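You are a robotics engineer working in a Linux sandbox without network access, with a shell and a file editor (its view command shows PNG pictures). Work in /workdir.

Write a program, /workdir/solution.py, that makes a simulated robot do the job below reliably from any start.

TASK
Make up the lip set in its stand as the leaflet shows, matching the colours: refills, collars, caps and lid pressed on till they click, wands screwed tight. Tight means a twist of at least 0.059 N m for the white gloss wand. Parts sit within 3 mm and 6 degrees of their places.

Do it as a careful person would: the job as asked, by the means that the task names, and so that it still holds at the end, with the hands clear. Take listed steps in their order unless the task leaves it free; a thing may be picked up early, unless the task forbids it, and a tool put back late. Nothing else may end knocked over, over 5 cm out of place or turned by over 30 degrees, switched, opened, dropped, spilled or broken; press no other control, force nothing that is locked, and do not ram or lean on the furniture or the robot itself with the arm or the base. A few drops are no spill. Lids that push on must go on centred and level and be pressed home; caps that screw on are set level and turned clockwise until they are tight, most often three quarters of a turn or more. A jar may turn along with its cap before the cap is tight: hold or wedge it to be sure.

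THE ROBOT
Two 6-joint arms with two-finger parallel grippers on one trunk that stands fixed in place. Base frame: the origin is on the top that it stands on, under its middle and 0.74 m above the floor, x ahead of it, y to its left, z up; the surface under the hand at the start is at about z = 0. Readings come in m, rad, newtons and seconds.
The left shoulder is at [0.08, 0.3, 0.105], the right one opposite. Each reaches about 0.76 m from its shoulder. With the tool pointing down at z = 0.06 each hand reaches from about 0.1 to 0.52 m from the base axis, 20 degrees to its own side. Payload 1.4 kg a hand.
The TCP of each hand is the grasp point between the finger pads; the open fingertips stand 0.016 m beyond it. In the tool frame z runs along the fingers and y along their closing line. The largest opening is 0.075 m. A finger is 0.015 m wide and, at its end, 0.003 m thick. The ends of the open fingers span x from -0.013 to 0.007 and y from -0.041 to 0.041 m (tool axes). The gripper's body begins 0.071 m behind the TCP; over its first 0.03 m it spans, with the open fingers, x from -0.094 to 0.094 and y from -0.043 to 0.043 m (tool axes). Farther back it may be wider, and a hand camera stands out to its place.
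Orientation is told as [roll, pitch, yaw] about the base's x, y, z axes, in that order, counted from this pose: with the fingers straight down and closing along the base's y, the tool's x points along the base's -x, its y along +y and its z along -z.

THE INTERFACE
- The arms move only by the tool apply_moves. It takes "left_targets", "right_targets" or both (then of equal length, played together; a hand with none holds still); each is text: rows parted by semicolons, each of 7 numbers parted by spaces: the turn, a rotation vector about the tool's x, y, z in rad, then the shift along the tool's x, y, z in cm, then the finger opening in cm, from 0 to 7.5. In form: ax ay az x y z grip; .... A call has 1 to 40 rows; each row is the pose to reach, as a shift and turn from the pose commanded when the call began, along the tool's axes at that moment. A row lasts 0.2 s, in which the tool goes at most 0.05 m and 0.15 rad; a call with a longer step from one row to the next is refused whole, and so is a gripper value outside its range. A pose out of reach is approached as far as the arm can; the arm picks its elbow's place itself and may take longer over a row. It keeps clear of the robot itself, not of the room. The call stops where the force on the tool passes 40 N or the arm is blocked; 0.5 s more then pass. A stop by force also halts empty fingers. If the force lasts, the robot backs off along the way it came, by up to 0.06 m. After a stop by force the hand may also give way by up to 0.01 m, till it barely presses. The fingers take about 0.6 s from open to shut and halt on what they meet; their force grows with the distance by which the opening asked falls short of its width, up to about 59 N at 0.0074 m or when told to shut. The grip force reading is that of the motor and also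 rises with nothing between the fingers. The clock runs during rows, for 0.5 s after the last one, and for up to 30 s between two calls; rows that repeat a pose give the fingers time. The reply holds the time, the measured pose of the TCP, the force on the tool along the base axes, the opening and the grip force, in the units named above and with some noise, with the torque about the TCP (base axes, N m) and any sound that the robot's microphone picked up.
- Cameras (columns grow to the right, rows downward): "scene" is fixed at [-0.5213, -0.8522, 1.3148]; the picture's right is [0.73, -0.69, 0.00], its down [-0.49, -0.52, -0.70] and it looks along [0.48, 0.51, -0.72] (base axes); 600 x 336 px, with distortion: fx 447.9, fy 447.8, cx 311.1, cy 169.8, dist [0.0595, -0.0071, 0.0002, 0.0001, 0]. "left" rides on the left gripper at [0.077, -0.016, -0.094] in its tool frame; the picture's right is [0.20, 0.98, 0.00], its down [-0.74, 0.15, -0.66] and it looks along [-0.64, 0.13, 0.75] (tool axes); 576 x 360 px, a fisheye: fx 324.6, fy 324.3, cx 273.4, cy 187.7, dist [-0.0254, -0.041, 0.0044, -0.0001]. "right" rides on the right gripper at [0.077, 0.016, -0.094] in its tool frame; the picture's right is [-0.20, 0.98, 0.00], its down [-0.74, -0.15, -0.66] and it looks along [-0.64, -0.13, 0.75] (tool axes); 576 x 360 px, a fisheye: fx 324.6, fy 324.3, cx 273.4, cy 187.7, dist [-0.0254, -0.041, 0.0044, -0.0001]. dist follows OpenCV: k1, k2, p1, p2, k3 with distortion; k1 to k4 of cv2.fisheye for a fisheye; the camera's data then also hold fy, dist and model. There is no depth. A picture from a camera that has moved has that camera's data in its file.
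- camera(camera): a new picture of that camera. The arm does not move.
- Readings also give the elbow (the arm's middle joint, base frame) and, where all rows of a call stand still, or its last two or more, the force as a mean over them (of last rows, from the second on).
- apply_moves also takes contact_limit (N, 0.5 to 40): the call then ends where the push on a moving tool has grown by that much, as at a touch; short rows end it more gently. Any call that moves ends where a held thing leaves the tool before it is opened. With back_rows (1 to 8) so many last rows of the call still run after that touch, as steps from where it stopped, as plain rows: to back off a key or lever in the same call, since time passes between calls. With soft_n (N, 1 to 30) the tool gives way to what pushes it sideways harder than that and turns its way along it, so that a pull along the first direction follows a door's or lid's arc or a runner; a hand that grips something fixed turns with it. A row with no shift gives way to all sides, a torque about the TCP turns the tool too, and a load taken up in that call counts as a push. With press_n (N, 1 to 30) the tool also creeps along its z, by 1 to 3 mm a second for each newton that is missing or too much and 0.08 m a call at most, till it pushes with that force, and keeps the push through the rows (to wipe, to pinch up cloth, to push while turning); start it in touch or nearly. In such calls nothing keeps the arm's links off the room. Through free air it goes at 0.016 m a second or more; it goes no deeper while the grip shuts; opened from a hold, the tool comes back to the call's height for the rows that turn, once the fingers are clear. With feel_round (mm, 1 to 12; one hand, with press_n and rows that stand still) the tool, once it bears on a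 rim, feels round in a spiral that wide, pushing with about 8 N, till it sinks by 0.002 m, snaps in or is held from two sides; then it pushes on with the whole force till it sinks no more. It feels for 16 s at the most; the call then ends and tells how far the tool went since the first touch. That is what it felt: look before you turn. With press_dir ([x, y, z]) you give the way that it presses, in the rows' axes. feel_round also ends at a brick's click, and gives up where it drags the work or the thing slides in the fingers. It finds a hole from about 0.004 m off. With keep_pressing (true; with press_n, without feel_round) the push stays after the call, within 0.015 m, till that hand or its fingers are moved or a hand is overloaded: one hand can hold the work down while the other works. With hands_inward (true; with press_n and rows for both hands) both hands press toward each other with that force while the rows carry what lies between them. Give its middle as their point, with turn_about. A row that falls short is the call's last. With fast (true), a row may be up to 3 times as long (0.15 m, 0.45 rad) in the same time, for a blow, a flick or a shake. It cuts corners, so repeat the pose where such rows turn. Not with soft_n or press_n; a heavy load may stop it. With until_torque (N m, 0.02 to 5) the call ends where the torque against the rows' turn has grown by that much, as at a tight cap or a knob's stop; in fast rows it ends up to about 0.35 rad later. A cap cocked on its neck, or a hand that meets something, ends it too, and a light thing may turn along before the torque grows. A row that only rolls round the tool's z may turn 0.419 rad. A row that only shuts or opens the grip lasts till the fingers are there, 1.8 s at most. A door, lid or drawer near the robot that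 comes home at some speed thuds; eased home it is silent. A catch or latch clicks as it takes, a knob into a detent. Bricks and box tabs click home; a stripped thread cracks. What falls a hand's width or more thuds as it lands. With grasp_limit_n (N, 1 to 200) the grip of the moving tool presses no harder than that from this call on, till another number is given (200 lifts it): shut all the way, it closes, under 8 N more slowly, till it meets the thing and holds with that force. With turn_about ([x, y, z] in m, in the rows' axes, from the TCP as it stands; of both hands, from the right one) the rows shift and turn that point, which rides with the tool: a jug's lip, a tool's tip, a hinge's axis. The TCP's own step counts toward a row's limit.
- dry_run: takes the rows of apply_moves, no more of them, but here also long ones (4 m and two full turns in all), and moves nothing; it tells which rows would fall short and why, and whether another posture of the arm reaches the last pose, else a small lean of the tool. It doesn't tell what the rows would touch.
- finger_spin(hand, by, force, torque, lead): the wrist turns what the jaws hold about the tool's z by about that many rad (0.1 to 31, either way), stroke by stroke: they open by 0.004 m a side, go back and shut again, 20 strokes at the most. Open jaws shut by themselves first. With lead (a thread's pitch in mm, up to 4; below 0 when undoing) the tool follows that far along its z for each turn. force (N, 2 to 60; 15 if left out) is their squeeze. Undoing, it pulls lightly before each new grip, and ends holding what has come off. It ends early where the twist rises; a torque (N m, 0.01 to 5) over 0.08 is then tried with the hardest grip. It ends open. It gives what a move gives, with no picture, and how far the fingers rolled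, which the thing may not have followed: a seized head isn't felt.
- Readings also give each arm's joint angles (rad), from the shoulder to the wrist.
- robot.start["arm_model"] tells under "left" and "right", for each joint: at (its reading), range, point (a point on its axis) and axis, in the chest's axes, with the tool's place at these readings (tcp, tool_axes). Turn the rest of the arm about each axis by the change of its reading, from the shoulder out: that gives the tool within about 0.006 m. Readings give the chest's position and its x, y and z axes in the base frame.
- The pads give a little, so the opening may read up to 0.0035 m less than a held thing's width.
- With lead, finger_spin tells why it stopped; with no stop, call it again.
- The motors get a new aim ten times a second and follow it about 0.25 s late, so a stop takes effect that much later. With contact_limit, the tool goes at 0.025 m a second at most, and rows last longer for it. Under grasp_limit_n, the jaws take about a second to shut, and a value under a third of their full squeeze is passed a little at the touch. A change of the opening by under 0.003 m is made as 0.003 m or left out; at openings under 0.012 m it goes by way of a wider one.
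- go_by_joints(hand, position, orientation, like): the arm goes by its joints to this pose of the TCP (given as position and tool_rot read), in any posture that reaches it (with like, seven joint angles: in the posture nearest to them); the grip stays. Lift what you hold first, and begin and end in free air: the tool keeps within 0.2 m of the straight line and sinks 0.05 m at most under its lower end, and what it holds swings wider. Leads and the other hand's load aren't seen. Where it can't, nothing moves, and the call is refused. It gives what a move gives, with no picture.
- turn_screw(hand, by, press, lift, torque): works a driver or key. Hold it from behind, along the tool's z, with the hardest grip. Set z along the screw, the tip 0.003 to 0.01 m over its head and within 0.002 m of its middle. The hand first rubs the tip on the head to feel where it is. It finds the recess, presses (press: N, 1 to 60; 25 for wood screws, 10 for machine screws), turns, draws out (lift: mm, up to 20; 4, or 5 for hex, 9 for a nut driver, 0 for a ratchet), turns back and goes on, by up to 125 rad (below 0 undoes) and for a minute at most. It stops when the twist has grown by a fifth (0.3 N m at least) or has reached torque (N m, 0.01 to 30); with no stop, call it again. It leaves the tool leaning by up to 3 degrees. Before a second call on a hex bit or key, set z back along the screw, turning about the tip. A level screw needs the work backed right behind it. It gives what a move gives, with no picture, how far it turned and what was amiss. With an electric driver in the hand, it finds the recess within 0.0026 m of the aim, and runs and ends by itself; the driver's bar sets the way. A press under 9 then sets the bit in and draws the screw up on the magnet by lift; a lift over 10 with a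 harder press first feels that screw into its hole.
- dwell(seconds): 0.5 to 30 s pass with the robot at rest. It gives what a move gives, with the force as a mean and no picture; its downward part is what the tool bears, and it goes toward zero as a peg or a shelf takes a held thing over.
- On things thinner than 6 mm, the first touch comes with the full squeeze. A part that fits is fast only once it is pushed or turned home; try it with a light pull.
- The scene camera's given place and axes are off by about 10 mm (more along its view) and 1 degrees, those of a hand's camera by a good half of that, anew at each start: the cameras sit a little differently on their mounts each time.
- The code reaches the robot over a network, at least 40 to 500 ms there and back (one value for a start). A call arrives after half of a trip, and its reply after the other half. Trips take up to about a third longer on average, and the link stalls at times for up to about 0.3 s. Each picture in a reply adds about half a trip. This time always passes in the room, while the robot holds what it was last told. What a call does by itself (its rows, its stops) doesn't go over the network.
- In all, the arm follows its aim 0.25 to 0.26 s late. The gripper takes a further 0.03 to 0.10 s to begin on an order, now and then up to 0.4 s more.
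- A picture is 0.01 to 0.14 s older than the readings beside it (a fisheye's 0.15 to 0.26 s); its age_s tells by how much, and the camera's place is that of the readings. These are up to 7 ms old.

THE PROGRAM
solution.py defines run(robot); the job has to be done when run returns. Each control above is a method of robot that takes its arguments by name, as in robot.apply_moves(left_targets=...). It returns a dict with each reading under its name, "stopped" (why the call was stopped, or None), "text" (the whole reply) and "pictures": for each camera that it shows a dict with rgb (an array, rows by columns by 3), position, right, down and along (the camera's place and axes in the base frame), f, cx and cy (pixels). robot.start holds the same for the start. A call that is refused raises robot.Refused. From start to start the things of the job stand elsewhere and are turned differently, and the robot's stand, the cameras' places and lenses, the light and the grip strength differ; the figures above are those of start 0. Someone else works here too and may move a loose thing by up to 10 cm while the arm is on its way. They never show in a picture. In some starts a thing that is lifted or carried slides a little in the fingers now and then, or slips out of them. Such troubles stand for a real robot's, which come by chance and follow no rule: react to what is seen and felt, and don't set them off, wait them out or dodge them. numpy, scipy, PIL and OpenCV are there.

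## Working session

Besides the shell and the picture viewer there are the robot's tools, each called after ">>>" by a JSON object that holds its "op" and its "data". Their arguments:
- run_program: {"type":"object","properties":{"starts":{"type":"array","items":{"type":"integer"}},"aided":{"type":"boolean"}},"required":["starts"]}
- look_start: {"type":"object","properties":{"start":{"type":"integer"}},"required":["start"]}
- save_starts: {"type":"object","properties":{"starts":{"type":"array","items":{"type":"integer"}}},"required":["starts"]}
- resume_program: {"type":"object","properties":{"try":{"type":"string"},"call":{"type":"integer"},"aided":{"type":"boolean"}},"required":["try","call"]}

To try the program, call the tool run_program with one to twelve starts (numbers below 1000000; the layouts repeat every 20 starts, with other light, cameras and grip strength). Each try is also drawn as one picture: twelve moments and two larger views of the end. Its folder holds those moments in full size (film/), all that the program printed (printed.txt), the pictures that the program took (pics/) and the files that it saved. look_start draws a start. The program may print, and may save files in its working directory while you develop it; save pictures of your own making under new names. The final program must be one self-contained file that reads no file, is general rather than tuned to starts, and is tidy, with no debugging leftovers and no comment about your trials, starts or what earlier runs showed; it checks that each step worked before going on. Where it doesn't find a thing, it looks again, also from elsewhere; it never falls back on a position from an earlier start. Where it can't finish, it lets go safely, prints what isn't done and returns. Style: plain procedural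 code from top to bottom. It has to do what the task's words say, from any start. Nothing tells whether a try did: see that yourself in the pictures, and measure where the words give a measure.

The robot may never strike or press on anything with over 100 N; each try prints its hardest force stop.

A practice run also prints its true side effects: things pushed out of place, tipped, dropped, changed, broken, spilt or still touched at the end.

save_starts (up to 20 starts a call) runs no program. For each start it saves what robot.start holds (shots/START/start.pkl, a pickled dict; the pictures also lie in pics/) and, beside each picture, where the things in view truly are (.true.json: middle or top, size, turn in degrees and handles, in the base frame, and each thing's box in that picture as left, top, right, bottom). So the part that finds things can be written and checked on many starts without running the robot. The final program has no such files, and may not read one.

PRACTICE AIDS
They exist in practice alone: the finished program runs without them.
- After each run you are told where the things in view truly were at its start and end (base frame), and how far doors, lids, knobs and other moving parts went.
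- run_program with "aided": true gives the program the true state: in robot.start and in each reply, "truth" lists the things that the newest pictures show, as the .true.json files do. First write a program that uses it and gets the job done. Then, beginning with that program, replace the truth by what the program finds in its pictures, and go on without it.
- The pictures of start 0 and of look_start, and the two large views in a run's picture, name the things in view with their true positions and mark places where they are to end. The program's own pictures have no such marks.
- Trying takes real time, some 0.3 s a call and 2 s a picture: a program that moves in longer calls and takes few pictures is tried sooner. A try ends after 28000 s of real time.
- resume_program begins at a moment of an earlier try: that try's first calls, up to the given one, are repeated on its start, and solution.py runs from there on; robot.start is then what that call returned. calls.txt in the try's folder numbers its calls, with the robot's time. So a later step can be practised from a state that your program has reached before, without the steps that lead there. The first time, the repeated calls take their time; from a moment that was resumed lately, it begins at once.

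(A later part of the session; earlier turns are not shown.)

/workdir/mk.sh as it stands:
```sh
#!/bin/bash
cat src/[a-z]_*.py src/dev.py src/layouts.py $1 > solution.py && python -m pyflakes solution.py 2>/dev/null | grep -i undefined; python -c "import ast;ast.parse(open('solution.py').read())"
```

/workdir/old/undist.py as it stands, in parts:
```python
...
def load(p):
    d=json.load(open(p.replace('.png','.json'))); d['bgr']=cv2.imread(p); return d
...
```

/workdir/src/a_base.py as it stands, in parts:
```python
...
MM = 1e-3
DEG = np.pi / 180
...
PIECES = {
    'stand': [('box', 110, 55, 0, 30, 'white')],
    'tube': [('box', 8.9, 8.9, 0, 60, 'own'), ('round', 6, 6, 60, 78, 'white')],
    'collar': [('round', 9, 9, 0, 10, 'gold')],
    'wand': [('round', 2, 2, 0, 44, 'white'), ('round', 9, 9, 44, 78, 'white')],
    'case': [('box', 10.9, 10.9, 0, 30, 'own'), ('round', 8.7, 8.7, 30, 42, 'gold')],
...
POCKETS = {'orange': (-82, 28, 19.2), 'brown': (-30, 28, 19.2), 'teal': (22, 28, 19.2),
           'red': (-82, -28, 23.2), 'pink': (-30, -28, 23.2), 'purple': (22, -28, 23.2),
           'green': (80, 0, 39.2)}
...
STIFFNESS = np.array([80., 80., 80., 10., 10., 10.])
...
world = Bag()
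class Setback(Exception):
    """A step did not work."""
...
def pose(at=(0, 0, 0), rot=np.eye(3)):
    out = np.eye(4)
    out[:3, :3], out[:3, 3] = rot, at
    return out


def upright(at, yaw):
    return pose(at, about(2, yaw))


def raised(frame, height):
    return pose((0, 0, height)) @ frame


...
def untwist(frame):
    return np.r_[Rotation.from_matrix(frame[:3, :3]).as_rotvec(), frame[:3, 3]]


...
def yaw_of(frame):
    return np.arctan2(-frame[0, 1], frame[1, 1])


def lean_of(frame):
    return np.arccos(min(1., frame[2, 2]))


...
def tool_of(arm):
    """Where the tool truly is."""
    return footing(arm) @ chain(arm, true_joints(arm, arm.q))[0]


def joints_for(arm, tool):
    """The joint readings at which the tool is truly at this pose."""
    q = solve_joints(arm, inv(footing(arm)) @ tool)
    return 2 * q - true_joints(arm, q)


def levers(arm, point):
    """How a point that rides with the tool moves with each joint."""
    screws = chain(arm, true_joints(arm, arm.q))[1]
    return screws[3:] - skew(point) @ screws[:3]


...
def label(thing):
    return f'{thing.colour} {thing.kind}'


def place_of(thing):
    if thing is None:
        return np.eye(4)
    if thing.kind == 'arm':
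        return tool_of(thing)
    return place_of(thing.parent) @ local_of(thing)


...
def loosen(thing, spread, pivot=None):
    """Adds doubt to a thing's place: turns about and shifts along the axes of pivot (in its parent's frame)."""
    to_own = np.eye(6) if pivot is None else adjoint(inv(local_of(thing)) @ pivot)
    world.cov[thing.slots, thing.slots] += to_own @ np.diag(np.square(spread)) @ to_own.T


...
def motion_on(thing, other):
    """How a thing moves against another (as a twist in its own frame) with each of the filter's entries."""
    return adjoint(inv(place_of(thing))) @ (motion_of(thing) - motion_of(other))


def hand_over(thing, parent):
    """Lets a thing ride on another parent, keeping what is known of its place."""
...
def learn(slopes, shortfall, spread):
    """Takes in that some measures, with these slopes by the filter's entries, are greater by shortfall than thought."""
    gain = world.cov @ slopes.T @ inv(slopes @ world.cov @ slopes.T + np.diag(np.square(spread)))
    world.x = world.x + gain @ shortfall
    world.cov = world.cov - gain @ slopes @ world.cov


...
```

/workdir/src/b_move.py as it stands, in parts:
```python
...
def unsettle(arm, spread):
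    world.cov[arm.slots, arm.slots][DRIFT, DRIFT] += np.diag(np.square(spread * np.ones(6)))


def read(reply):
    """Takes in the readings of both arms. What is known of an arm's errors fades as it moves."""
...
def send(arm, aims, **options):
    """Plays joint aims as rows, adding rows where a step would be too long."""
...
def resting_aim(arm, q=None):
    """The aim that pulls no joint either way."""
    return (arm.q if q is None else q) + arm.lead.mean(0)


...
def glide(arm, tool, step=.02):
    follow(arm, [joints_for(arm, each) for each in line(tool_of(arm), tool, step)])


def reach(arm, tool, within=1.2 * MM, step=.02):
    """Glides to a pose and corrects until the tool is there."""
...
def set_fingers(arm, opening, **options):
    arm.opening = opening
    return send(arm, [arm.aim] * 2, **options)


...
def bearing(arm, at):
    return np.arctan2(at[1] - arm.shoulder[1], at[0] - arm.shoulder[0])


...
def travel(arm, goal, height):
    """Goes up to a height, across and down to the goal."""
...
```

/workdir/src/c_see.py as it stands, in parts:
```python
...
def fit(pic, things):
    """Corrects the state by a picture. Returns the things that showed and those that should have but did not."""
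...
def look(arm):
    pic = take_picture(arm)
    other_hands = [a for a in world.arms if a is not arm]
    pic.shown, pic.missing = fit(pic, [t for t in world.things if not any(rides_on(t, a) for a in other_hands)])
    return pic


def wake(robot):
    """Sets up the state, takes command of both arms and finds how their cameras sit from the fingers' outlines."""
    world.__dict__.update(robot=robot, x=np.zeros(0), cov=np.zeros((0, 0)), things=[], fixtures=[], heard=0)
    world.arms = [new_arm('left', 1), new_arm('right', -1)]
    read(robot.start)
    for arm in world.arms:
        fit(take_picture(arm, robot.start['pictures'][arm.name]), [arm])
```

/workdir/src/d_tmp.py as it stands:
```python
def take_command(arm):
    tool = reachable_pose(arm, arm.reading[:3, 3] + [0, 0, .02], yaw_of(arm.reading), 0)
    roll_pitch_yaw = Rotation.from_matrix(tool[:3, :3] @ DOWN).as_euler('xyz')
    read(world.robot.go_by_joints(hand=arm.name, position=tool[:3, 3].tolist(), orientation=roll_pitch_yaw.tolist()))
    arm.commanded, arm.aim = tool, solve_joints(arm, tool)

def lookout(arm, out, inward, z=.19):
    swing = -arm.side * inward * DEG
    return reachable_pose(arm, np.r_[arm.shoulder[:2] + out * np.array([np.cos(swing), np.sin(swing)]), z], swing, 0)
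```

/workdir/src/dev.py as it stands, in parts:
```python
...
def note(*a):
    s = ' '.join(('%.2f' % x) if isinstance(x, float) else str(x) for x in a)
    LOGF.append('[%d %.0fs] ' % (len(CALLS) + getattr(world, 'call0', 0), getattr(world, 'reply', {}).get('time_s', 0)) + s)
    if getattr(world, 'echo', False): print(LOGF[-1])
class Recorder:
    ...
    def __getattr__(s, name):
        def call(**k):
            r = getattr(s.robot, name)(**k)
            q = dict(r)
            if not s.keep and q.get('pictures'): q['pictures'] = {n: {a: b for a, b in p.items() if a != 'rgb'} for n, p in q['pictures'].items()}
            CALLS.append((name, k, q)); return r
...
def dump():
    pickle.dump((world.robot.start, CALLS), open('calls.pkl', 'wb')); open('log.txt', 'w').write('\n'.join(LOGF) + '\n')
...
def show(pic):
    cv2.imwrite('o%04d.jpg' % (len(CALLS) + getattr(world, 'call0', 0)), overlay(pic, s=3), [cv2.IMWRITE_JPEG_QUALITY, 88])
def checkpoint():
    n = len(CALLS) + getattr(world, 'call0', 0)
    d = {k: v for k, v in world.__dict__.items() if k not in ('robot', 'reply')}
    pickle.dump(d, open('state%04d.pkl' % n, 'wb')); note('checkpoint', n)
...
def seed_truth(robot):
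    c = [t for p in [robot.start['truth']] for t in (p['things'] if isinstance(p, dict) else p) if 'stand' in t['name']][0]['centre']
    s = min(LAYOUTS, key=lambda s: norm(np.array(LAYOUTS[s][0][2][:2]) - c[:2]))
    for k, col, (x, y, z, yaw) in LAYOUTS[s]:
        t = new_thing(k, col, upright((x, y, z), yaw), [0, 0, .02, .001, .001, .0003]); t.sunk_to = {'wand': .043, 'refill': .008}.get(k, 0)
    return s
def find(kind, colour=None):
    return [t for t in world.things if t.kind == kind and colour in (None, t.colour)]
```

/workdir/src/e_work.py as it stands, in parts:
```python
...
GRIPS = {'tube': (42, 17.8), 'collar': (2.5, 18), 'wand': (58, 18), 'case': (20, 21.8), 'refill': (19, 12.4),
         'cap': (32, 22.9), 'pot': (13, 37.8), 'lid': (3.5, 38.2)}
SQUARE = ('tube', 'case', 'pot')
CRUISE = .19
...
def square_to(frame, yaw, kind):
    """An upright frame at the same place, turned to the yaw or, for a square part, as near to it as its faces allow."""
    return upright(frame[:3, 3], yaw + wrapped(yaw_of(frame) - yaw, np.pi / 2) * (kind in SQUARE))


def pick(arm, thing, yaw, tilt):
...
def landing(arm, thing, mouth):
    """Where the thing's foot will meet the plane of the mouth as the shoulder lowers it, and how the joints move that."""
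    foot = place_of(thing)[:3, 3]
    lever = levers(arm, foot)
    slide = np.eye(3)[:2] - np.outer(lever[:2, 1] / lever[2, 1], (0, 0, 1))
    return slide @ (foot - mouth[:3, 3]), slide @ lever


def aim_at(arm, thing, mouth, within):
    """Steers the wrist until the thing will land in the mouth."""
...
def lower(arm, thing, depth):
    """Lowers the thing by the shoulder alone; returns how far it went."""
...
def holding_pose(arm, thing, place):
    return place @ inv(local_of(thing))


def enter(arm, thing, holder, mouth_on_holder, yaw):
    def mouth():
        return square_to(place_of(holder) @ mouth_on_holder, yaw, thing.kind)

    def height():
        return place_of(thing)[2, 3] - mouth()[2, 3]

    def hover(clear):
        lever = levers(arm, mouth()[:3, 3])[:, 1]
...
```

>>> {"op": "resume_program", "data": {"try": "011_start3", "call": 137}}

```text
start 3: the program ran to its end; ended at 351 s after 49 calls; force stops 0; side effects: ls tube brown is still touched; picture: runs/012_start3/film.png
truly, at the start (base frame, m): stone lip set stand middle [0.309, 0.024, 0.015], turned -10.0 degrees; red lipstick case middle [0.264, 0.196, 0.026], turned 93.0 degrees; pink lipstick case middle [0.258, 0.32, 0.026], turned 93.0 degrees; purple lipstick case middle [0.261, 0.258, 0.026], turned 93.0 degrees; orange gloss tube middle [0.338, -0.267, 0.044], turned 83.0 degrees; brown gloss tube middle [0.33, -0.329, 0.044], turned 83.0 degrees; teal gloss tube middle [0.346, -0.206, 0.044], turned 83.0 degrees; green balm pot middle [0.281, 0.378, 0.02], turned 93.0 degrees; red lipstick refill middle [0.331, 0.261, 0.029], turned 93.0 degrees; gold lipstick cap middle [0.398, 0.326, 0.032], turned 93.0 degrees; pink lipstick refill middle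 [0.334, 0.199, 0.029], turned 93.0 degrees; gold lipstick cap middle [0.401, 0.264, 0.032], turned 93.0 degrees; purple lipstick refill middle [0.328, 0.323, 0.029], turned 93.0 degrees; gold lipstick cap middle [0.404, 0.202, 0.032], turned 93.0 degrees; gold gloss collar middle [0.277, -0.197, 0.01], turned 83.0 degrees; white gloss wand middle [0.417, -0.215, 0.05], turned 83.0 degrees
truly, at the end (base frame, m): stone lip set stand middle [0.309, 0.024, 0.015], turned -10.0 degrees; red lipstick case middle [0.264, 0.196, 0.026], turned 93.0 degrees; pink lipstick case middle [0.258, 0.32, 0.026], turned 93.0 degrees; purple lipstick case middle [0.261, 0.258, 0.026], turned 93.0 degrees; orange gloss tube middle [0.233, 0.067, 0.045], turned 171.0 degrees; brown gloss tube middle [0.284, 0.046, 0.092], turned 171.0 degrees; teal gloss tube middle [0.346, -0.206, 0.044], turned 83.0 degrees; green balm pot middle [0.281, 0.378, 0.02], turned 93.0 degrees; red lipstick refill middle [0.331, 0.261, 0.029], turned 93.0 degrees; gold lipstick cap middle [0.398, 0.326, 0.032], turned 93.0 degrees; pink lipstick refill middle [0.334, 0.199, 0.029], turned 93.0 degrees; gold lipstick cap middle [0.401, 0.264, 0.032], turned 93.0 degrees; purple lipstick refill middle [0.328, 0.323, 0.029], turned 93.0 degrees; gold lipstick cap middle [0.404, 0.202, 0.032], turned 93.0 degrees; gold gloss collar middle [0.277, -0.197, 0.01], turned 83.0 degrees; white gloss wand middle [0.417, -0.215, 0.05], turned 83.0 degrees
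```

```bash
cd /workdir && ls runs | tail -2; cat runs/012*/log.txt | cut -c1-420
```

```text
011_start3
012_start3
[139 208s] start [ 2.05  2.49 -0.27 -0.83  0.58  1.93]
[140 215s] felt 6.80 [-10.28 -27.56  -1.01   1.15  -0.61 -24.14] stopped in row 2 (right hand): it sank and bears again, or is held from two sides; the commanded pose is now the measured one | ['the right tool went since the first touch: [0.0007, 0.0012, -0.0239]', 'stopped in row 2 (right hand): it sank and bears again, or is held from two sides; the commanded pose is now the measured one'] [-0.2, 0.2, 2.4]
[141 215s] seen [-10.41 -28.56  -0.71   1.57  -0.56 -24.03]
[142 218s] up miss [ 0.97  3.25  0.09 -0.11 -1.12  0.47]
[148 225s] start [-0.69 -0.81 -3.28  1.6  -0.87  1.53]
[149 243s] felt 17.80 [-21.8  -81.97  -3.31   4.61  -3.29   0.52] None | ['the right tool went since the first touch: [0.0009, 0.0004, -0.0003]'] [1.3, 5.5, 11.1]
[150 243s] seen [-19.27 -65.53  -0.28  -0.13   0.33  -0.06]
[151 245s] up miss [  5.25   0.09  -0.9   -2.84   0.41 -10.9 ]
[155 250s] start [-0.26  4.38 -2.56 -0.18  1.91  1.23]
[156 268s] felt 18.00 [-12.64 -58.48  -4.99   1.64   0.89  -2.97] None | ['the right tool went since the first touch: [0.0007, 0.0002, -0.0002]'] [2.6, 3.8, 10.5]
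[157 268s] seen [-14.72 -53.42  -2.94   0.6    2.43  -0.16]
[158 269s] up miss [  3.98  -7.57   6.27  -3.34  -0.98 -11.36]
[163 275s] start [ 0.72  0.79 -1.04 -1.8  -0.32  2.26]
[164 293s] felt 18.00 [-23.82 -86.52  -4.28   1.56  -2.61  -0.78] None | ['the right tool went since the first touch: [0.0007, 0.0001, -0.0001]'] [3.2, 4.7, 10.5]
[165 293s] seen [-23.33 -81.66  -0.22  -0.09   0.29   0.04]
[166 295s] up miss [  5.57 -17.69   1.46  -5.78  -0.71 -10.7 ]
[172 303s] start [-0.06 -2.8   0.99 -0.15 -0.74  4.53]
[173 321s] felt 18.10 [-15.9  -67.38  -1.72   1.8   -2.95  -1.68] None | ['the right tool went since the first touch: [0.0006, 0.0001, 0.0]'] [1.8, 4.2, 10.4]
[174 321s] seen [-15.7  -61.36   1.74  -0.24  -0.68  -0.35]
[175 323s] up miss [  3.04 -10.91   1.77  -4.64   0.89 -11.4 ]
[181 330s] start [-3.11 -3.97  1.34  2.52  2.13  3.28]
[182 348s] felt 18.10 [-15.31 -99.49   3.28   5.19   0.24  -0.52] None | ['the right tool went since the first touch: [0.0009, -0.0001, -0.0003]'] [1.9, 3.1, 10.0]
[183 348s] seen [-15.03 -95.51  10.3    4.34   3.67   0.03]
[184 350s] up miss [ -3.05 -29.15  -2.2   -8.48  -0.38 -11.14]
```

```bash
cd /workdir && cat > raw.py <<'E'
import sys,cv2,numpy as np,glob,pickle
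# raw.py run x0 y0 x1 y1 cols zoom n1 n2 ... raw pictures from calls.pkl (flipped coordinates)
run=sys.argv[1]; x0,y0,x1,y1,cols,z=map(int,sys.argv[2:8]); ims=[]; cache={}
for n in sys.argv[8:]:
    r=run
    if ':' in n: r,n=n.split(':'); r=run.rsplit('start',1)[0]+'start'+r
    if r not in cache:
        C=pickle.load(open(f'runs/{r}/calls.pkl','rb'))[1]; cache[r]=(C,int(open(f'runs/{r}/calls.txt').read().split('\n')[-2].split()[0])-len(C))
    C,c0=cache[r]
    p=list(C[int(n)-c0-1][2]['pictures'].values())[0]['rgb'][::-1,::-1,::-1][y0:y1,x0:x1]
    im=cv2.resize((255*(p/255.)**.7).astype(np.uint8),None,fx=z,fy=z,interpolation=cv2.INTER_CUBIC); cv2.putText(im,r[4:]+' '+n,(5,22),0,.7,(0,255,255),2); ims.append(im)
while len(ims)%cols: ims.append(np.zeros_like(ims[0]))
im=np.vstack([np.hstack(ims[i:i+cols]) for i in range(0,len(ims),cols)])
k=min(1,1700/im.shape[1]); cv2.imwrite('v/a.png',cv2.resize(im,None,fx=k,fy=k,interpolation=cv2.INTER_AREA))
E
tail -2 runs/012_start3/calls.txt; python raw.py 012_start3 260 215 360 305 4 4 141 150 157 165 174 183 147 162; cp v/a.png v/b.png;  python raw.py 011_start3 260 215 360 305 4 4 34 36 78 80 95 106 126 136; python -c "
import cv2,numpy as np
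cv2.imwrite('v/a.png',np.vstack([cv2.imread('v/b.png'),cv2.imread('v/a.png')]))"
```

```text
185 350.9 s go_by_joints
186 351.0 s cameraTraceback (most recent call last):
  File "/workdir/raw.py", line 10, in <module>
    p=list(C[int(n)-c0-1][2]['pictures'].values())[0]['rgb'][::-1,::-1,::-1][y0:y1,x0:x1]
      ~~~~~~~~~~~~~~~~~~~~~~~~~~~~~~~~~~~~~~~~~~~~^^^
IndexError: list index out of range
Traceback (most recent call last):
  File "<string>", line 3, in <module>
    cv2.imwrite('v/a.png',np.vstack([cv2.imread('v/b.png'),cv2.imread('v/a.png')]))
                          ~~~~~~~~~^^^^^^^^^^^^^^^^^^^^^^^^^^^^^^^^^^^^^^^^^^^^^^^
ValueError: all the input array dimensions except for the concatenation axis must match exactly, but along dimension 1, the array at index 0 has size 1700 and the array at index 1 has size 1600
```

View /workdir/v/a.png

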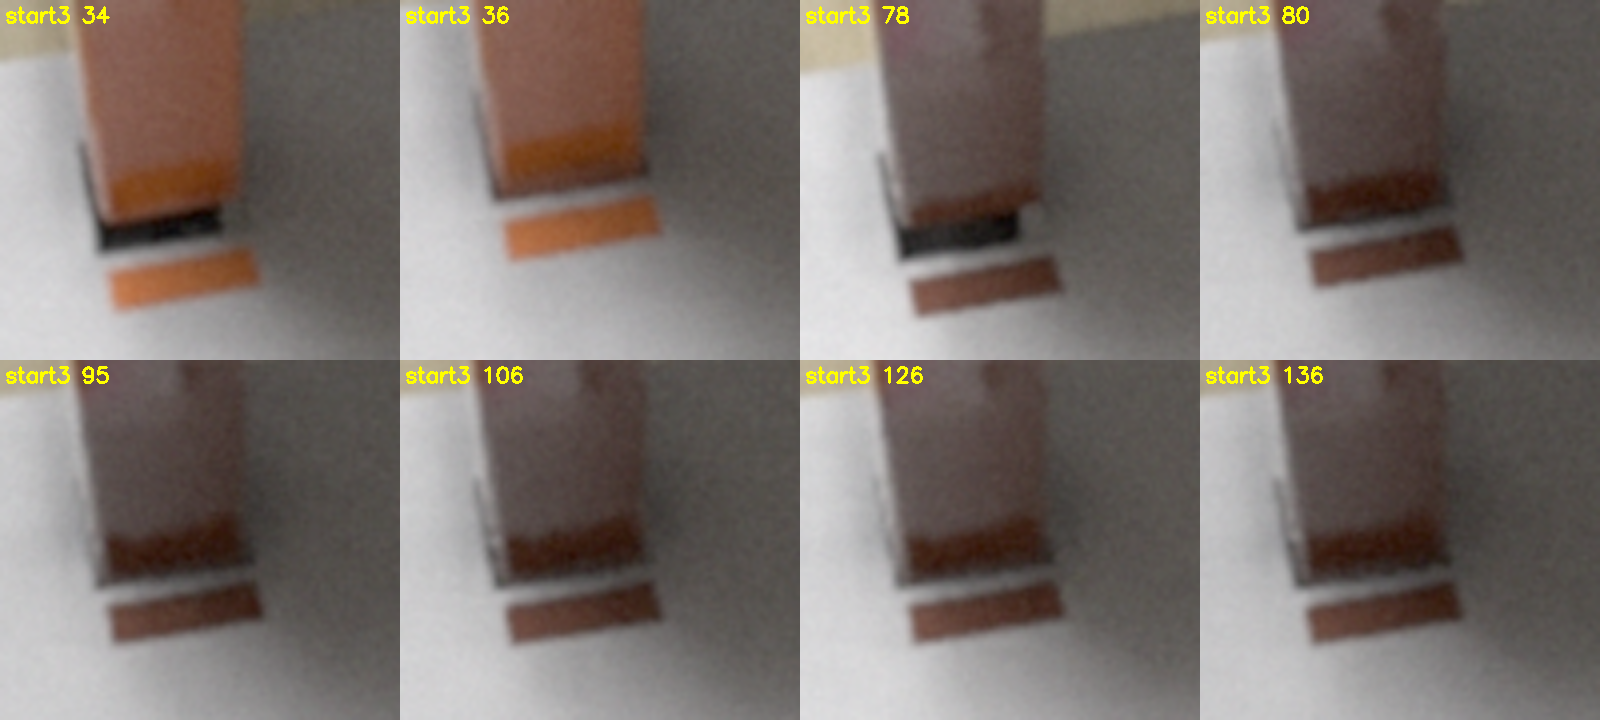

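```bash
cd /workdir && grep -h -E "ENTERED|seated|lowered" runs/011_start[012]/log.txt | cut -c1-100 | head -40; python - <<'E'
s=open('src/e_work.py').read()
s=s[:s.index('def enter(')]
s+='''def touch(arm, thing, holder, mouth):
    """Takes in that the thing's foot rests on the rim of the mouth."""
    loosen(thing, [.005, .005, .005, .0004, .0004, .001])
    learn(motion_on(thing, holder)[5:], [mouth[2, 3] - place_of(thing)[2, 3]], [.1 * MM])


TRIES = [(0, 0), (0, 0), (1, 0), (-1, 0), (0, .9), (0, -.9), (2, 0), (-2, 0), (1, .9), (-1, -.9), (1, -.9), (-1, .9), (3, 0), (-3, 0)]


def enter(arm, thing, holder, mouth_on_holder, yaw, play):
    def mouth():
        return square_to(place_of(holder) @ mouth_on_holder, yaw, thing.kind)

    def height():
        return place_of(thing)[2, 3] - mouth()[2, 3]

    def hover(clear):
        lever = levers(arm, mouth()[:3, 3])[:, 1]
        return holding_pose(arm, thing, pose(lever * clear / lever[2]) @ mouth())

    def rel():
        return untwist(inv(mouth()) @ place_of(thing)) * 1e3

    travel(arm, holding_pose(arm, thing, raised(mouth(), .02)), CRUISE)
    show(look(arm))
    reach(arm, hover(.004), 2 * MM, .008)
    for attempt, offset in enumerate(TRIES):
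        aside = pose((*np.array(offset) * 1.2 * play, 0))
        if lean_of(place_of(thing)) > .025 or not .002 < height() < .007:
            glide(arm, hover(.004), .008)
        for _ in range(3):
            pic = look(arm)
            if aim_at(arm, thing, mouth() @ aside, .6 * play):
                break
        note(' hover', rel(), 'land', mouth()[:2, :2].T @ landing(arm, thing, mouth())[0] * 1e3, 'sup', float(thing.support), float(holder.support))
        show(pic)
        lower(arm, thing, height() + .005)
        h = height()
        unsettle(arm, .002)
        pic = look(arm)
        note('lowered', h * 1e3, '->', rel(), 'F', world.reply[f'{arm.name}_ft_force'])
        if height() < -.0027:
            show(pic)
            note('ENTERED', label(thing), attempt)
            return True
        touch(arm, thing, holder, mouth())
        fit(pic, pic.shown)
        show(pic)
        note('touched', rel())
        lower(arm, thing, -.004)
    note('NOT ENTERED', label(thing))
    return False


def bear_down(arm, thing, place, force):
    """Steers the thing to a place while pushing it down with a force."""
    q = joints_for(arm, holding_pose(arm, thing, place))
    way = np.clip((joints_for(arm, holding_pose(arm, thing, raised(place, -.003))) - q) / .002, -1, 1)
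    aim = q + arm.lead.mean(0) + way * (arm.lead[1] - arm.lead[0]) / 2 - force * levers(arm, place[:3, 3])[2] / STIFFNESS
    return send(arm, np.linspace(arm.aim, aim, 3)[1:])
'''
open('src/e_work.py','w').write(s)
E
cat > e9.py <<'E'
def sink(arm, thing, holder, mouth_on, most):
    base = upright(place_of(thing)[:3, 3], yaw_of(place_of(thing))); force = 0; heard = world.heard
    top = (place_of(holder) @ mouth_on)[2, 3]
    for _ in range(30):
        z = place_of(thing)[2, 3]
        r = bear_down(arm, thing, raised(base, z - base[2, 3] - .004), force)
        d = z - place_of(thing)[2, 3]
        note('   sink F', force, 'depth', (top - place_of(thing)[2, 3]) * 1e3, 'off', untwist(inv(base) @ place_of(thing))[:5] * 1e3, 'F', r[f'{arm.name}_ft_force'], r['stopped'], 'CLICK' * (world.heard - heard), r.get('sound', ''))
        if world.heard > heard or r['stopped']: break
        if d < .001:
            force += 3
            if force > most: break
    send(arm, [resting_aim(arm)] * 3); unsettle(arm, .003); loosen(thing, [.01, .01, .01, .0005, .0005, .001]); show(look(arm))
    note('seated', untwist(inv(place_of(holder) @ mouth_on) @ place_of(thing)) * 1e3, 'gap', arm.gap * 1e3)
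def let_go(arm, thing, holder, mouth_on):
    set_fingers(arm, GRIPS[thing.kind][1] * MM + .014); hand_over(thing, holder); arm.held = None
    loosen(thing, [.02, .02, .02, .0005, .0005, .001]); loosen(holder, [.02, .02, .02, .0005, .0005, .0001] if holder.kind != 'stand' else [0, 0, .003, .0003, .0003, 0])
    if holder.kind == 'stand': thing.sunk_to = .024
    glide(arm, raised(tool_of(arm), (PIECES[thing.kind][-1][4] - GRIPS[thing.kind][0] + 10) * MM), .01); show(look(arm))
    note('left', untwist(inv(place_of(holder) @ mouth_on) @ place_of(thing)) * 1e3, float(thing.support))
def step(arm, thing, holder, mouth_on, play, most, release=True):
    goal = place_of(holder) @ mouth_on
    need = lambda r, z: np.interp(r, [.35,.38,.41,.44,.47,.50,.53,.56], np.array([0,0,0,1,6,13,19,26]) + (z - .06) / .11 * np.array([6,9,12,15,14,13,13,12]))
    tilt = max(5, 4 + max(need(norm(p[:2, 3] - arm.shoulder[:2]), p[2, 3] + GRIPS[thing.kind][0] * MM + .04) for p in (goal, place_of(thing)))) * DEG
    note('====', label(thing), 'tilt', tilt / DEG)
    pick(arm, thing, bearing(arm, place_of(thing)[:3, 3]), tilt)
    yaw = bearing(arm, goal[:3, 3])
    if thing.kind in SQUARE: yaw = yaw_of(square_to(goal, yaw, 'tube'))
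    if not enter(arm, thing, holder, mouth_on, yaw, play): raise Setback('not entered')
    checkpoint()
    sink(arm, thing, holder, mouth_on, most)
    if release: let_go(arm, thing, holder, mouth_on)
    checkpoint()
def pocket(colour): return pose((*np.array(POCKETS[colour][:2]) * MM, .03))
def run(robot):
    try:
        wake(Recorder(robot,True)); s = seed_truth(robot)
        left, right = world.arms; stand = find('stand')[0]
        for arm in world.arms: take_command(arm); travel(arm,lookout(arm,.22,-10),.19)
        arm = right if s in (0, 3, 18) else left
        for out,inward in [(.19,-10),(.19,30),(.21,55)]:
            travel(arm,lookout(arm,out,inward),.19); show(look(arm))
        if arm is right:
            tube = find('tube', 'brown')[0]
            step(arm, tube, stand, pocket('brown'), .0006, 3)
            step(arm, find('collar')[1], tube, pose((0, 0, .078)), .0004, 30)
            step(arm, find('wand')[1], tube, pose((0, 0, .078)), .001, 3, False)
        elif s in (10, 11, 16):
            case = find('case', 'pink')[0]
            step(arm, case, stand, pocket('pink'), .0006, 3)
            step(arm, find('refill', 'pink')[0], case, pose((0, 0, .042)), .0004, 30)
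            step(arm, find('cap')[1], case, pose((0, 0, .042)), .0004, 30)
        else:
            pot = find('pot')[0]
            step(arm, pot, stand, pocket('green'), .0006, 3)
            step(arm, find('lid')[0], pot, pose((0, 0, .030)), .0004, 30)
    except Exception: traceback.print_exc(); note(traceback.format_exc())
    finally: dump()
E
./mk.sh e9.py
```

```text
[41 75s] lowered -1.51 -> -1.41 off [-0.03 -0.17] F [-0.5, -3.2, -0.2]
[68 122s] lowered -1.46 -> -1.58 off [-0.15 -0.02] F [-2.6, -4.0, -1.0]
[77 135s] lowered -2.09 -> -1.97 off [0.15 0.3 ] F [-2.2, -4.3, -0.7]
[106 186s] lowered -3.60 -> -3.61 off [0.2  0.42] F [-2.6, -5.4, -1.8]
[106 186s] ENTERED orange tube 3
[118 200s] seated [ -0.16   0.79 -24.26]
[158 273s] lowered -2.00 -> -1.14 off [-0.15 -0.03] F [-2.6, -1.9, 1.0]
[171 295s] lowered -1.86 -> -1.75 off [0.29 0.3 ] F [-2.2, -3.2, 0.9]
[211 368s] lowered -5.81 -> -5.90 off [0.68 0.08] F [-3.1, -4.3, -1.3]
[211 368s] ENTERED brown tube 2
[220 378s] seated [  0.49   0.29 -19.32]
[258 449s] lowered -4.40 -> -4.44 off [0.46 0.48] F [-4.4, -4.0, -1.4]
[258 449s] ENTERED teal tube 0
[269 461s] seated [ -0.3    0.41 -23.69]
[57 92s] lowered -2.14 -> -1.82 off [0.14 0.24] F [-2.2, -0.2, 1.3]
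[82 128s] lowered -2.47 -> -2.50 off [0.62 0.4 ] F [-3.0, -0.8, 0.8]
[82 128s] ENTERED orange tube 1
[94 139s] seated [  0.29  -0.94 -24.7 ]
[137 206s] lowered -5.14 -> -4.54 off [ 0.78 -0.21] F [-2.5, -1.5, 0.7]
[137 206s] ENTERED brown tube 0
[149 217s] seated [  0.25  -0.96 -24.62]
[174 254s] lowered -2.73 -> -2.07 off [0.84 0.44] F [-2.1, -1.3, 2.1]
[174 254s] ENTERED teal tube 0
[186 265s] seated [  0.15  -0.98 -24.13]
[56 93s] lowered -2.87 -> -1.93 off [0.11 0.56] F [-2.8, -3.2, 0.7]
[79 129s] lowered -1.95 -> -1.86 off [-0.12  0.6 ] F [-3.2, -4.3, -0.4]
[105 170s] lowered -1.68 -> -1.40 off [-0.28  0.11] F [-2.8, -3.7, 1.0]
[113 180s] lowered -1.51 -> -1.27 off [-0.21 -0.06] F [-3.7, -4.8, -0.8]
[127 199s] lowered -1.59 -> -1.48 off [-0.03  0.18] F [-2.1, -1.8, 0.4]
[128 201s] NOT ENTERED orange tube
```

>>> {"op": "run_program", "data": {"starts": [0,3,11,16,2,19], "aided": true}}

```text
start 0: the program ran to its end; ended at 624 s after 351 calls; force stops 0; side effects: none; picture: runs/013_start0/film.png
truly, at the start (base frame, m): stone lip set stand middle [0.313, -0.052, 0.015], turned -30.0 degrees; red lipstick case middle [0.275, 0.141, 0.026], turned 92.0 degrees; pink lipstick case middle [0.271, 0.265, 0.026], turned 92.0 degrees; purple lipstick case middle [0.273, 0.203, 0.026], turned 92.0 degrees; orange gloss tube middle [0.334, -0.303, 0.044], turned 95.0 degrees; brown gloss tube middle [0.339, -0.365, 0.044], turned 95.0 degrees; teal gloss tube middle [0.328, -0.241, 0.044], turned 95.0 degrees; green balm pot middle [0.294, 0.322, 0.02], turned 92.0 degrees; red lipstick refill middle [0.343, 0.205, 0.029], turned 92.0 degrees; gold lipstick cap middle [0.411, 0.269, 0.032], turned 92.0 degrees; pink lipstick refill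 middle [0.345, 0.143, 0.029], turned 92.0 degrees; gold lipstick cap middle [0.413, 0.207, 0.032], turned 92.0 degrees; purple lipstick refill middle [0.341, 0.267, 0.029], turned 92.0 degrees; gold lipstick cap middle [0.415, 0.145, 0.032], turned 92.0 degrees; gold gloss collar middle [0.259, -0.247, 0.01], turned 95.0 degrees; white gloss wand middle [0.4, -0.235, 0.05], turned 95.0 degrees
truly, at the end (base frame, m): stone lip set stand middle [0.313, -0.052, 0.015], turned -30.0 degrees; red lipstick case middle [0.275, 0.141, 0.026], turned 92.0 degrees; pink lipstick case middle [0.271, 0.265, 0.026], turned 92.0 degrees; purple lipstick case middle [0.273, 0.203, 0.026], turned 92.0 degrees; orange gloss tube middle [0.334, -0.303, 0.044], turned 95.0 degrees; brown gloss tube middle [0.301, -0.013, 0.045], turned 150.0 degrees; teal gloss tube middle [0.328, -0.241, 0.044], turned 95.0 degrees; green balm pot middle [0.294, 0.322, 0.02], turned 92.0 degrees; red lipstick refill middle [0.343, 0.205, 0.029], turned 92.0 degrees; gold lipstick cap middle [0.411, 0.269, 0.032], turned 92.0 degrees; pink lipstick refill middle [0.345, 0.143, 0.029], turned 92.0 degrees; gold lipstick cap middle [0.413, 0.207, 0.032], turned 92.0 degrees; purple lipstick refill middle [0.341, 0.267, 0.029], turned 92.0 degrees; gold lipstick cap middle [0.415, 0.145, 0.032], turned 92.0 degrees; gold gloss collar middle [0.259, -0.247, 0.01], turned 95.0 degrees; white gloss wand middle [0.4, -0.235, 0.05], turned 95.0 degrees
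Traceback (most recent call last):
  File "solution.py", line 1038, in run
    step(arm, find('collar')[1], tube, pose((0, 0, .078)), .0004, 30)
    ~~~~^^^^^^^^^^^^^^^^^^^^^^^^^^^^^^^^^^^^^^^^^^^^^^^^^^^^^^^^^^^^^
  File "solution.py", line 1021, in step
    if not enter(arm, thing, holder, mouth_on, yaw, play): raise Setback('not entered')
                                                           ^^^^^^^^^^^^^^^^^^^^^^^^^^^^
<run_path>.Setback: not entered

start 3: the program ran to its end; ended at 572 s after 362 calls; force stops 0; side effects: ls collar2 is still touched; picture: runs/013_start3/film.png
truly, at the start (base frame, m): stone lip set stand middle [0.309, 0.024, 0.015], turned -10.0 degrees; red lipstick case middle [0.264, 0.196, 0.026], turned 93.0 degrees; pink lipstick case middle [0.258, 0.32, 0.026], turned 93.0 degrees; purple lipstick case middle [0.261, 0.258, 0.026], turned 93.0 degrees; orange gloss tube middle [0.338, -0.267, 0.044], turned 83.0 degrees; brown gloss tube middle [0.33, -0.329, 0.044], turned 83.0 degrees; teal gloss tube middle [0.346, -0.206, 0.044], turned 83.0 degrees; green balm pot middle [0.281, 0.378, 0.02], turned 93.0 degrees; red lipstick refill middle [0.331, 0.261, 0.029], turned 93.0 degrees; gold lipstick cap middle [0.398, 0.326, 0.032], turned 93.0 degrees; pink lipstick refill middle [0.334, 0.199, 0.029], turned 93.0 degrees; gold lipstick cap middle [0.401, 0.264, 0.032], turned 93.0 degrees; purple lipstick refill middle [0.328, 0.323, 0.029], turned 93.0 degrees; gold lipstick cap middle [0.404, 0.202, 0.032], turned 93.0 degrees; gold gloss collar middle [0.277, -0.197, 0.01], turned 83.0 degrees; white gloss wand middle [0.417, -0.215, 0.05], turned 83.0 degrees
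truly, at the end (base frame, m): stone lip set stand middle [0.309, 0.024, 0.015], turned -10.0 degrees; red lipstick case middle [0.264, 0.196, 0.026], turned 93.0 degrees; pink lipstick case middle [0.258, 0.32, 0.026], turned 93.0 degrees; purple lipstick case middle [0.261, 0.258, 0.026], turned 93.0 degrees; orange gloss tube middle [0.338, -0.267, 0.044], turned 83.0 degrees; brown gloss tube middle [0.284, 0.056, 0.045], turned 170.0 degrees; teal gloss tube middle [0.346, -0.206, 0.044], turned 83.0 degrees; green balm pot middle [0.281, 0.378, 0.02], turned 93.0 degrees; red lipstick refill middle [0.331, 0.261, 0.029], turned 93.0 degrees; gold lipstick cap middle [0.398, 0.326, 0.032], turned 93.0 degrees; pink lipstick refill middle [0.334, 0.199, 0.029], turned 93.0 degrees; gold lipstick cap middle [0.401, 0.264, 0.032], turned 93.0 degrees; purple lipstick refill middle [0.328, 0.323, 0.029], turned 93.0 degrees; gold lipstick cap middle [0.404, 0.202, 0.032], turned 93.0 degrees; gold gloss collar middle [0.277, -0.197, 0.01], turned 83.0 degrees; white gloss wand middle [0.417, -0.215, 0.05], turned 83.0 degrees
Traceback (most recent call last):
  File "solution.py", line 1038, in run
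    step(arm, find('collar')[1], tube, pose((0, 0, .078)), .0004, 30)
    ~~~~^^^^^^^^^^^^^^^^^^^^^^^^^^^^^^^^^^^^^^^^^^^^^^^^^^^^^^^^^^^^^
  File "solution.py", line 1021, in step
    if not enter(arm, thing, holder, mouth_on, yaw, play): raise Setback('not entered')
                                                           ^^^^^^^^^^^^^^^^^^^^^^^^^^^^
<run_path>.Setback: not entered

start 11: the program ran to its end; ended at 1151 s after 714 calls; force stops 0; side effects: ls cap0 is still touched; picture: runs/013_start11/film.png
truly, at the start (base frame, m): stone lip set stand middle [0.291, 0.02, 0.015], turned 178.0 degrees; red lipstick case middle [0.258, 0.182, 0.026], turned 89.0 degrees; pink lipstick case middle [0.259, 0.306, 0.026], turned 89.0 degrees; purple lipstick case middle [0.259, 0.244, 0.026], turned 89.0 degrees; orange gloss tube middle [0.341, -0.24, 0.044], turned 86.0 degrees; brown gloss tube middle [0.337, -0.302, 0.044], turned 86.0 degrees; teal gloss tube middle [0.345, -0.178, 0.044], turned 86.0 degrees; green balm pot middle [0.285, 0.363, 0.02], turned 89.0 degrees; red lipstick refill middle [0.329, 0.243, 0.029], turned 89.0 degrees; gold lipstick cap middle [0.399, 0.304, 0.032], turned 89.0 degrees; pink lipstick refill middle [0.328, 0.181, 0.029], turned 89.0 degrees; gold lipstick cap middle [0.399, 0.242, 0.032], turned 89.0 degrees; purple lipstick refill middle [0.329, 0.305, 0.029], turned 89.0 degrees; gold lipstick cap middle [0.398, 0.18, 0.032], turned 89.0 degrees; gold gloss collar middle [0.275, -0.174, 0.01], turned 86.0 degrees; white gloss wand middle [0.417, -0.183, 0.05], turned 86.0 degrees
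truly, at the end (base frame, m): stone lip set stand middle [0.292, 0.02, 0.015], turned 177.0 degrees; red lipstick case middle [0.258, 0.182, 0.026], turned 89.0 degrees; pink lipstick case middle [0.325, 0.045, 0.039], turned 87.0 degrees; purple lipstick case middle [0.259, 0.244, 0.026], turned 89.0 degrees; orange gloss tube middle [0.341, -0.24, 0.044], turned 86.0 degrees; brown gloss tube middle [0.337, -0.302, 0.044], turned 86.0 degrees; teal gloss tube middle [0.345, -0.178, 0.044], turned 86.0 degrees; red lipstick refill middle [0.329, 0.243, 0.029], turned 89.0 degrees; gold lipstick cap middle [0.321, 0.049, 0.109], turned 43.0 degrees; gold lipstick cap middle [0.399, 0.242, 0.032], turned 89.0 degrees; gold lipstick cap middle [0.398, 0.18, 0.032], turned 89.0 degrees; gold gloss collar middle [0.275, -0.174, 0.01], turned 86.0 degrees; white gloss wand middle [0.417, -0.183, 0.05], turned 86.0 degrees; gold gloss collar middle [0.271, -0.236, 0.01], turned 86.0 degrees; white gloss wand middle [0.413, -0.245, 0.05], turned 86.0 degrees; gold gloss collar middle [0.267, -0.298, 0.01], turned 86.0 degrees
Traceback (most recent call last):
  File "solution.py", line 1044, in run
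    step(arm, find('cap')[1], case, pose((0, 0, .042)), .0004, 30)
    ~~~~^^^^^^^^^^^^^^^^^^^^^^^^^^^^^^^^^^^^^^^^^^^^^^^^^^^^^^^^^^
  File "solution.py", line 1021, in step
    if not enter(arm, thing, holder, mouth_on, yaw, play): raise Setback('not entered')
                                                           ^^^^^^^^^^^^^^^^^^^^^^^^^^^^
<run_path>.Setback: not entered

start 16: the program ran to its end; ended at 287 s after 176 calls; force stops 1, the hardest at 41 N; side effects: none; picture: runs/013_start16/film.png
truly, at the start (base frame, m): stone lip set stand middle [0.316, 0.056, 0.015], turned -81.0 degrees; red lipstick case middle [0.272, 0.237, 0.026], turned 94.0 degrees; pink lipstick case middle [0.264, 0.36, 0.026], turned 94.0 degrees; purple lipstick case middle [0.268, 0.299, 0.026], turned 94.0 degrees; orange gloss tube middle [0.337, -0.192, 0.044], turned 92.0 degrees; brown gloss tube middle [0.339, -0.254, 0.044], turned 92.0 degrees; teal gloss tube middle [0.334, -0.13, 0.044], turned 92.0 degrees; green balm pot middle [0.285, 0.419, 0.02], turned 94.0 degrees; red lipstick refill middle [0.338, 0.303, 0.029], turned 94.0 degrees; gold lipstick cap middle [0.404, 0.37, 0.032], turned 94.0 degrees; pink lipstick refill middle [0.342, 0.241, 0.029], turned 94.0 degrees; gold lipstick cap middle [0.408, 0.308, 0.032], turned 94.0 degrees; purple lipstick refill middle [0.334, 0.365, 0.029], turned 94.0 degrees; gold lipstick cap middle [0.412, 0.246, 0.032], turned 94.0 degrees; gold gloss collar middle [0.264, -0.133, 0.01], turned 92.0 degrees; white gloss wand middle [0.406, -0.127, 0.05], turned 92.0 degrees
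truly, at the end (base frame, m): stone lip set stand middle [0.316, 0.056, 0.015], turned -80.0 degrees; red lipstick case middle [0.272, 0.237, 0.026], turned 94.0 degrees; pink lipstick case middle [0.284, 0.081, 0.035], turned 10.0 degrees; purple lipstick case middle [0.268, 0.299, 0.026], turned 94.0 degrees; orange gloss tube middle [0.337, -0.192, 0.044], turned 92.0 degrees; brown gloss tube middle [0.339, -0.254, 0.044], turned 92.0 degrees; teal gloss tube middle [0.334, -0.13, 0.044], turned 92.0 degrees; green balm pot middle [0.285, 0.419, 0.02], turned 94.0 degrees; red lipstick refill middle [0.338, 0.303, 0.029], turned 94.0 degrees; gold lipstick cap middle [0.255, 0.11, 0.041], turned 46.0 degrees; pink lipstick refill middle [0.284, 0.081, 0.068], turned 60.0 degrees; gold lipstick cap middle [0.408, 0.308, 0.032], turned 94.0 degrees; purple lipstick refill middle [0.334, 0.365, 0.029], turned 94.0 degrees; gold lipstick cap middle [0.412, 0.246, 0.032], turned 94.0 degrees; gold gloss collar middle [0.264, -0.133, 0.01], turned 92.0 degrees; white gloss wand middle [0.406, -0.127, 0.05], turned 92.0 degrees

start 2: the program ran to its end; ended at 1021 s after 642 calls; force stops 0; side effects: none; picture: runs/013_start2/film.png
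truly, at the start (base frame, m): stone lip set stand middle [0.358, -0.017, 0.015], turned -9.0 degrees; red lipstick case middle [0.316, 0.196, 0.026], turned 92.0 degrees; pink lipstick case middle [0.312, 0.32, 0.026], turned 92.0 degrees; purple lipstick case middle [0.314, 0.258, 0.026], turned 92.0 degrees; orange gloss tube middle [0.394, -0.246, 0.044], turned 87.0 degrees; brown gloss tube middle [0.391, -0.307, 0.044], turned 87.0 degrees; teal gloss tube middle [0.397, -0.184, 0.044], turned 87.0 degrees; green balm pot middle [0.335, 0.377, 0.02], turned 92.0 degrees; red lipstick refill middle [0.384, 0.26, 0.029], turned 92.0 degrees; gold lipstick cap middle [0.452, 0.324, 0.032], turned 92.0 degrees; pink lipstick refill middle [0.386, 0.198, 0.029], turned 92.0 degrees; gold lipstick cap middle [0.454, 0.262, 0.032], turned 92.0 degrees; purple lipstick refill middle [0.382, 0.322, 0.029], turned 92.0 degrees; gold lipstick cap middle [0.456, 0.2, 0.032], turned 92.0 degrees; gold gloss collar middle [0.327, -0.18, 0.01], turned 87.0 degrees; white gloss wand middle [0.469, -0.187, 0.05], turned 87.0 degrees
truly, at the end (base frame, m): stone lip set stand middle [0.358, -0.017, 0.015], turned -9.0 degrees; red lipstick case middle [0.316, 0.196, 0.026], turned 92.0 degrees; pink lipstick case middle [0.312, 0.32, 0.026], turned 92.0 degrees; purple lipstick case middle [0.314, 0.258, 0.026], turned 92.0 degrees; orange gloss tube middle [0.394, -0.246, 0.044], turned 87.0 degrees; brown gloss tube middle [0.391, -0.307, 0.044], turned 87.0 degrees; teal gloss tube middle [0.397, -0.184, 0.044], turned 87.0 degrees; green balm pot middle [0.438, -0.03, 0.035], turned 81.0 degrees; red lipstick refill middle [0.384, 0.26, 0.029], turned 92.0 degrees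; gold lipstick cap middle [0.452, 0.324, 0.032], turned 92.0 degrees; pink lipstick refill middle [0.386, 0.198, 0.029], turned 92.0 degrees; gold lipstick cap middle [0.454, 0.262, 0.032], turned 92.0 degrees; purple lipstick refill middle [0.382, 0.322, 0.029], turned 92.0 degrees; gold lipstick cap middle [0.456, 0.2, 0.032], turned 92.0 degrees; gold gloss collar middle [0.327, -0.18, 0.01], turned 87.0 degrees; white gloss wand middle [0.469, -0.187, 0.05], turned 87.0 degrees

start 19: the program ran to its end; ended at 375 s after 246 calls; force stops 0; side effects: ls pot is still touched; picture: runs/013_start19/film.png
truly, at the start (base frame, m): stone lip set stand middle [0.289, -0.05, 0.015], turned -56.0 degrees; red lipstick case middle [0.258, 0.132, 0.026], turned 90.0 degrees; pink lipstick case middle [0.258, 0.256, 0.026], turned 90.0 degrees; purple lipstick case middle [0.258, 0.194, 0.026], turned 90.0 degrees; orange gloss tube middle [0.328, -0.294, 0.044], turned 90.0 degrees; brown gloss tube middle [0.328, -0.356, 0.044], turned 90.0 degrees; teal gloss tube middle [0.328, -0.232, 0.044], turned 90.0 degrees; green balm pot middle [0.283, 0.313, 0.02], turned 90.0 degrees; red lipstick refill middle [0.328, 0.194, 0.029], turned 90.0 degrees; gold lipstick cap middle [0.398, 0.256, 0.032], turned 90.0 degrees; pink lipstick refill middle [0.328, 0.132, 0.029], turned 90.0 degrees; gold lipstick cap middle [0.398, 0.194, 0.032], turned 90.0 degrees; purple lipstick refill middle [0.328, 0.256, 0.029], turned 90.0 degrees; gold lipstick cap middle [0.398, 0.132, 0.032], turned 90.0 degrees; gold gloss collar middle [0.258, -0.232, 0.01], turned 90.0 degrees; white gloss wand middle [0.4, -0.232, 0.05], turned 90.0 degrees
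truly, at the end (base frame, m): stone lip set stand middle [0.289, -0.05, 0.015], turned -56.0 degrees; red lipstick case middle [0.258, 0.132, 0.026], turned 90.0 degrees; pink lipstick case middle [0.258, 0.256, 0.026], turned 90.0 degrees; purple lipstick case middle [0.258, 0.194, 0.026], turned 90.0 degrees; orange gloss tube middle [0.328, -0.294, 0.044], turned 90.0 degrees; brown gloss tube middle [0.328, -0.356, 0.044], turned 90.0 degrees; teal gloss tube middle [0.328, -0.232, 0.044], turned 90.0 degrees; green balm pot middle [0.332, -0.115, 0.065], turned 33.0 degrees; red lipstick refill middle [0.328, 0.194, 0.029], turned 90.0 degrees; gold lipstick cap middle [0.398, 0.256, 0.032], turned 90.0 degrees; pink lipstick refill middle [0.328, 0.132, 0.029], turned 90.0 degrees; gold lipstick cap middle [0.398, 0.194, 0.032], turned 90.0 degrees; purple lipstick refill middle [0.328, 0.256, 0.029], turned 90.0 degrees; gold lipstick cap middle [0.398, 0.132, 0.032], turned 90.0 degrees; gold gloss collar middle [0.258, -0.232, 0.01], turned 90.0 degrees; white gloss wand middle [0.4, -0.232, 0.05], turned 90.0 degrees
Traceback (most recent call last):
  File "solution.py", line 1047, in run
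    step(arm, pot, stand, pocket('green'), .0006, 3)
    ~~~~^^^^^^^^^^^^^^^^^^^^^^^^^^^^^^^^^^^^^^^^^^^^
  File "solution.py", line 1021, in step
    if not enter(arm, thing, holder, mouth_on, yaw, play): raise Setback('not entered')
                                                           ^^^^^^^^^^^^^^^^^^^^^^^^^^^^
<run_path>.Setback: not entered
```

```bash
cd /workdir; for s in 0 3 11 16 2 19; do echo "## $s"; grep -h -E "====|ENTERED|seated|left \[|CLICK|Error|Setback" runs/013_start$s/log.txt | cut -c1-130; done
```

```text
## 0
[10 18s] ==== brown tube tilt 8.05
[42 76s] ENTERED brown tube 1
[48 82s] seated [   2.85   -2.44 1572.18   -0.08   -0.11  -22.52] gap 17.50
[51 86s] left [  -2.21    0.55 1553.15   -0.13   -1.16  -23.65] 0.74
[51 86s] ==== gold collar tilt 9.11
[351 624s] NOT ENTERED gold collar
    if not enter(arm, thing, holder, mouth_on, yaw, play): raise Setback('not entered')
<run_path>.Setback: not entered
## 3
[10 16s] ==== brown tube tilt 10.65
[49 78s] ENTERED brown tube 2
[56 84s] seated [  12.16    0.42 1573.37   -1.06   -0.48  -22.5 ] gap 17.40
[59 88s] left [   7.59  -12.39 1564.27   -0.25   -1.19  -22.75] 0.58
[59 88s] ==== gold collar tilt 12.26
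[362 572s] NOT ENTERED gold collar
    if not enter(arm, thing, holder, mouth_on, yaw, play): raise Setback('not entered')
<run_path>.Setback: not entered
## 11
[10 16s] ==== pink case tilt 6.05
[47 72s] ENTERED pink case 2
[53 77s] seated [   15.96    -3.37 -3123.8     -0.85    -0.31   -16.2 ] gap 21.30
[56 80s] left [  -10.92    27.26 -3131.35    -0.87     0.25   -16.77] 0.82
[56 80s] ==== pink refill tilt 7.73
[158 247s] ENTERED pink refill 2
[177 266s] seated [  -0.25    6.22 -737.06   -0.17   -0.1   -16.81] gap 11.60
[180 269s] left [   6.4    28.81 -738.48    0.35   -0.12  -13.26] 0.81
[180 269s] ==== gold cap tilt 8.63
[714 1151s] NOT ENTERED gold cap
    if not enter(arm, thing, holder, mouth_on, yaw, play): raise Setback('not entered')
<run_path>.Setback: not entered
## 16
[10 18s] ==== pink case tilt 5.65
[48 84s] ENTERED pink case 1
[54 91s] seated [ -3.55   1.71   4.87  -0.01  -0.51 -14.54] gap 21.30
[57 95s] left [ -9.38 -19.03  -2.17   0.2   -0.59 -15.43] 0.75
[57 95s] ==== pink refill tilt 7.05
[74 127s] ENTERED pink refill 0
[94 150s] seated [  9.62   4.19 632.23  -0.37   0.46 -18.67] gap 11.50
[97 154s] left [ 34.23 -11.08 631.53  -1.85  -1.21 -22.5 ] 0.44
[97 154s] ==== gold cap tilt 7.72
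[149 255s] ENTERED gold cap 0
[173 283s] seated [-25.42  83.23 637.88 -40.44 -29.   -55.18] gap 22.00
[176 287s] left [-49.32  72.09 640.42 -36.62 -33.94 -54.71] 0.22
## 2
[10 16s] ==== green pot tilt 20.00
[230 362s] ENTERED green pot 10
[235 367s] seated [ 20.13 -11.21   0.81   0.97   0.57  -9.37] gap 37.20
[238 370s] left [ 23.34 -28.35  -0.6    0.16   0.83 -10.61] 0.57
[238 370s] ==== gold lid tilt 21.10
[619 996s] ENTERED gold lid 13
[639 1016s] seated [ -46.04  -15.84 -558.01    2.95   -1.6   -13.49] gap 38.80
[642 1020s] left [ -28.73  -21.85 -555.23    3.81   -1.53   -9.55] 0.65
## 19
[10 16s] ==== green pot tilt 19.44
[246 375s] NOT ENTERED green pot
    if not enter(arm, thing, holder, mouth_on, yaw, play): raise Setback('not entered')
<run_path>.Setback: not entered
```

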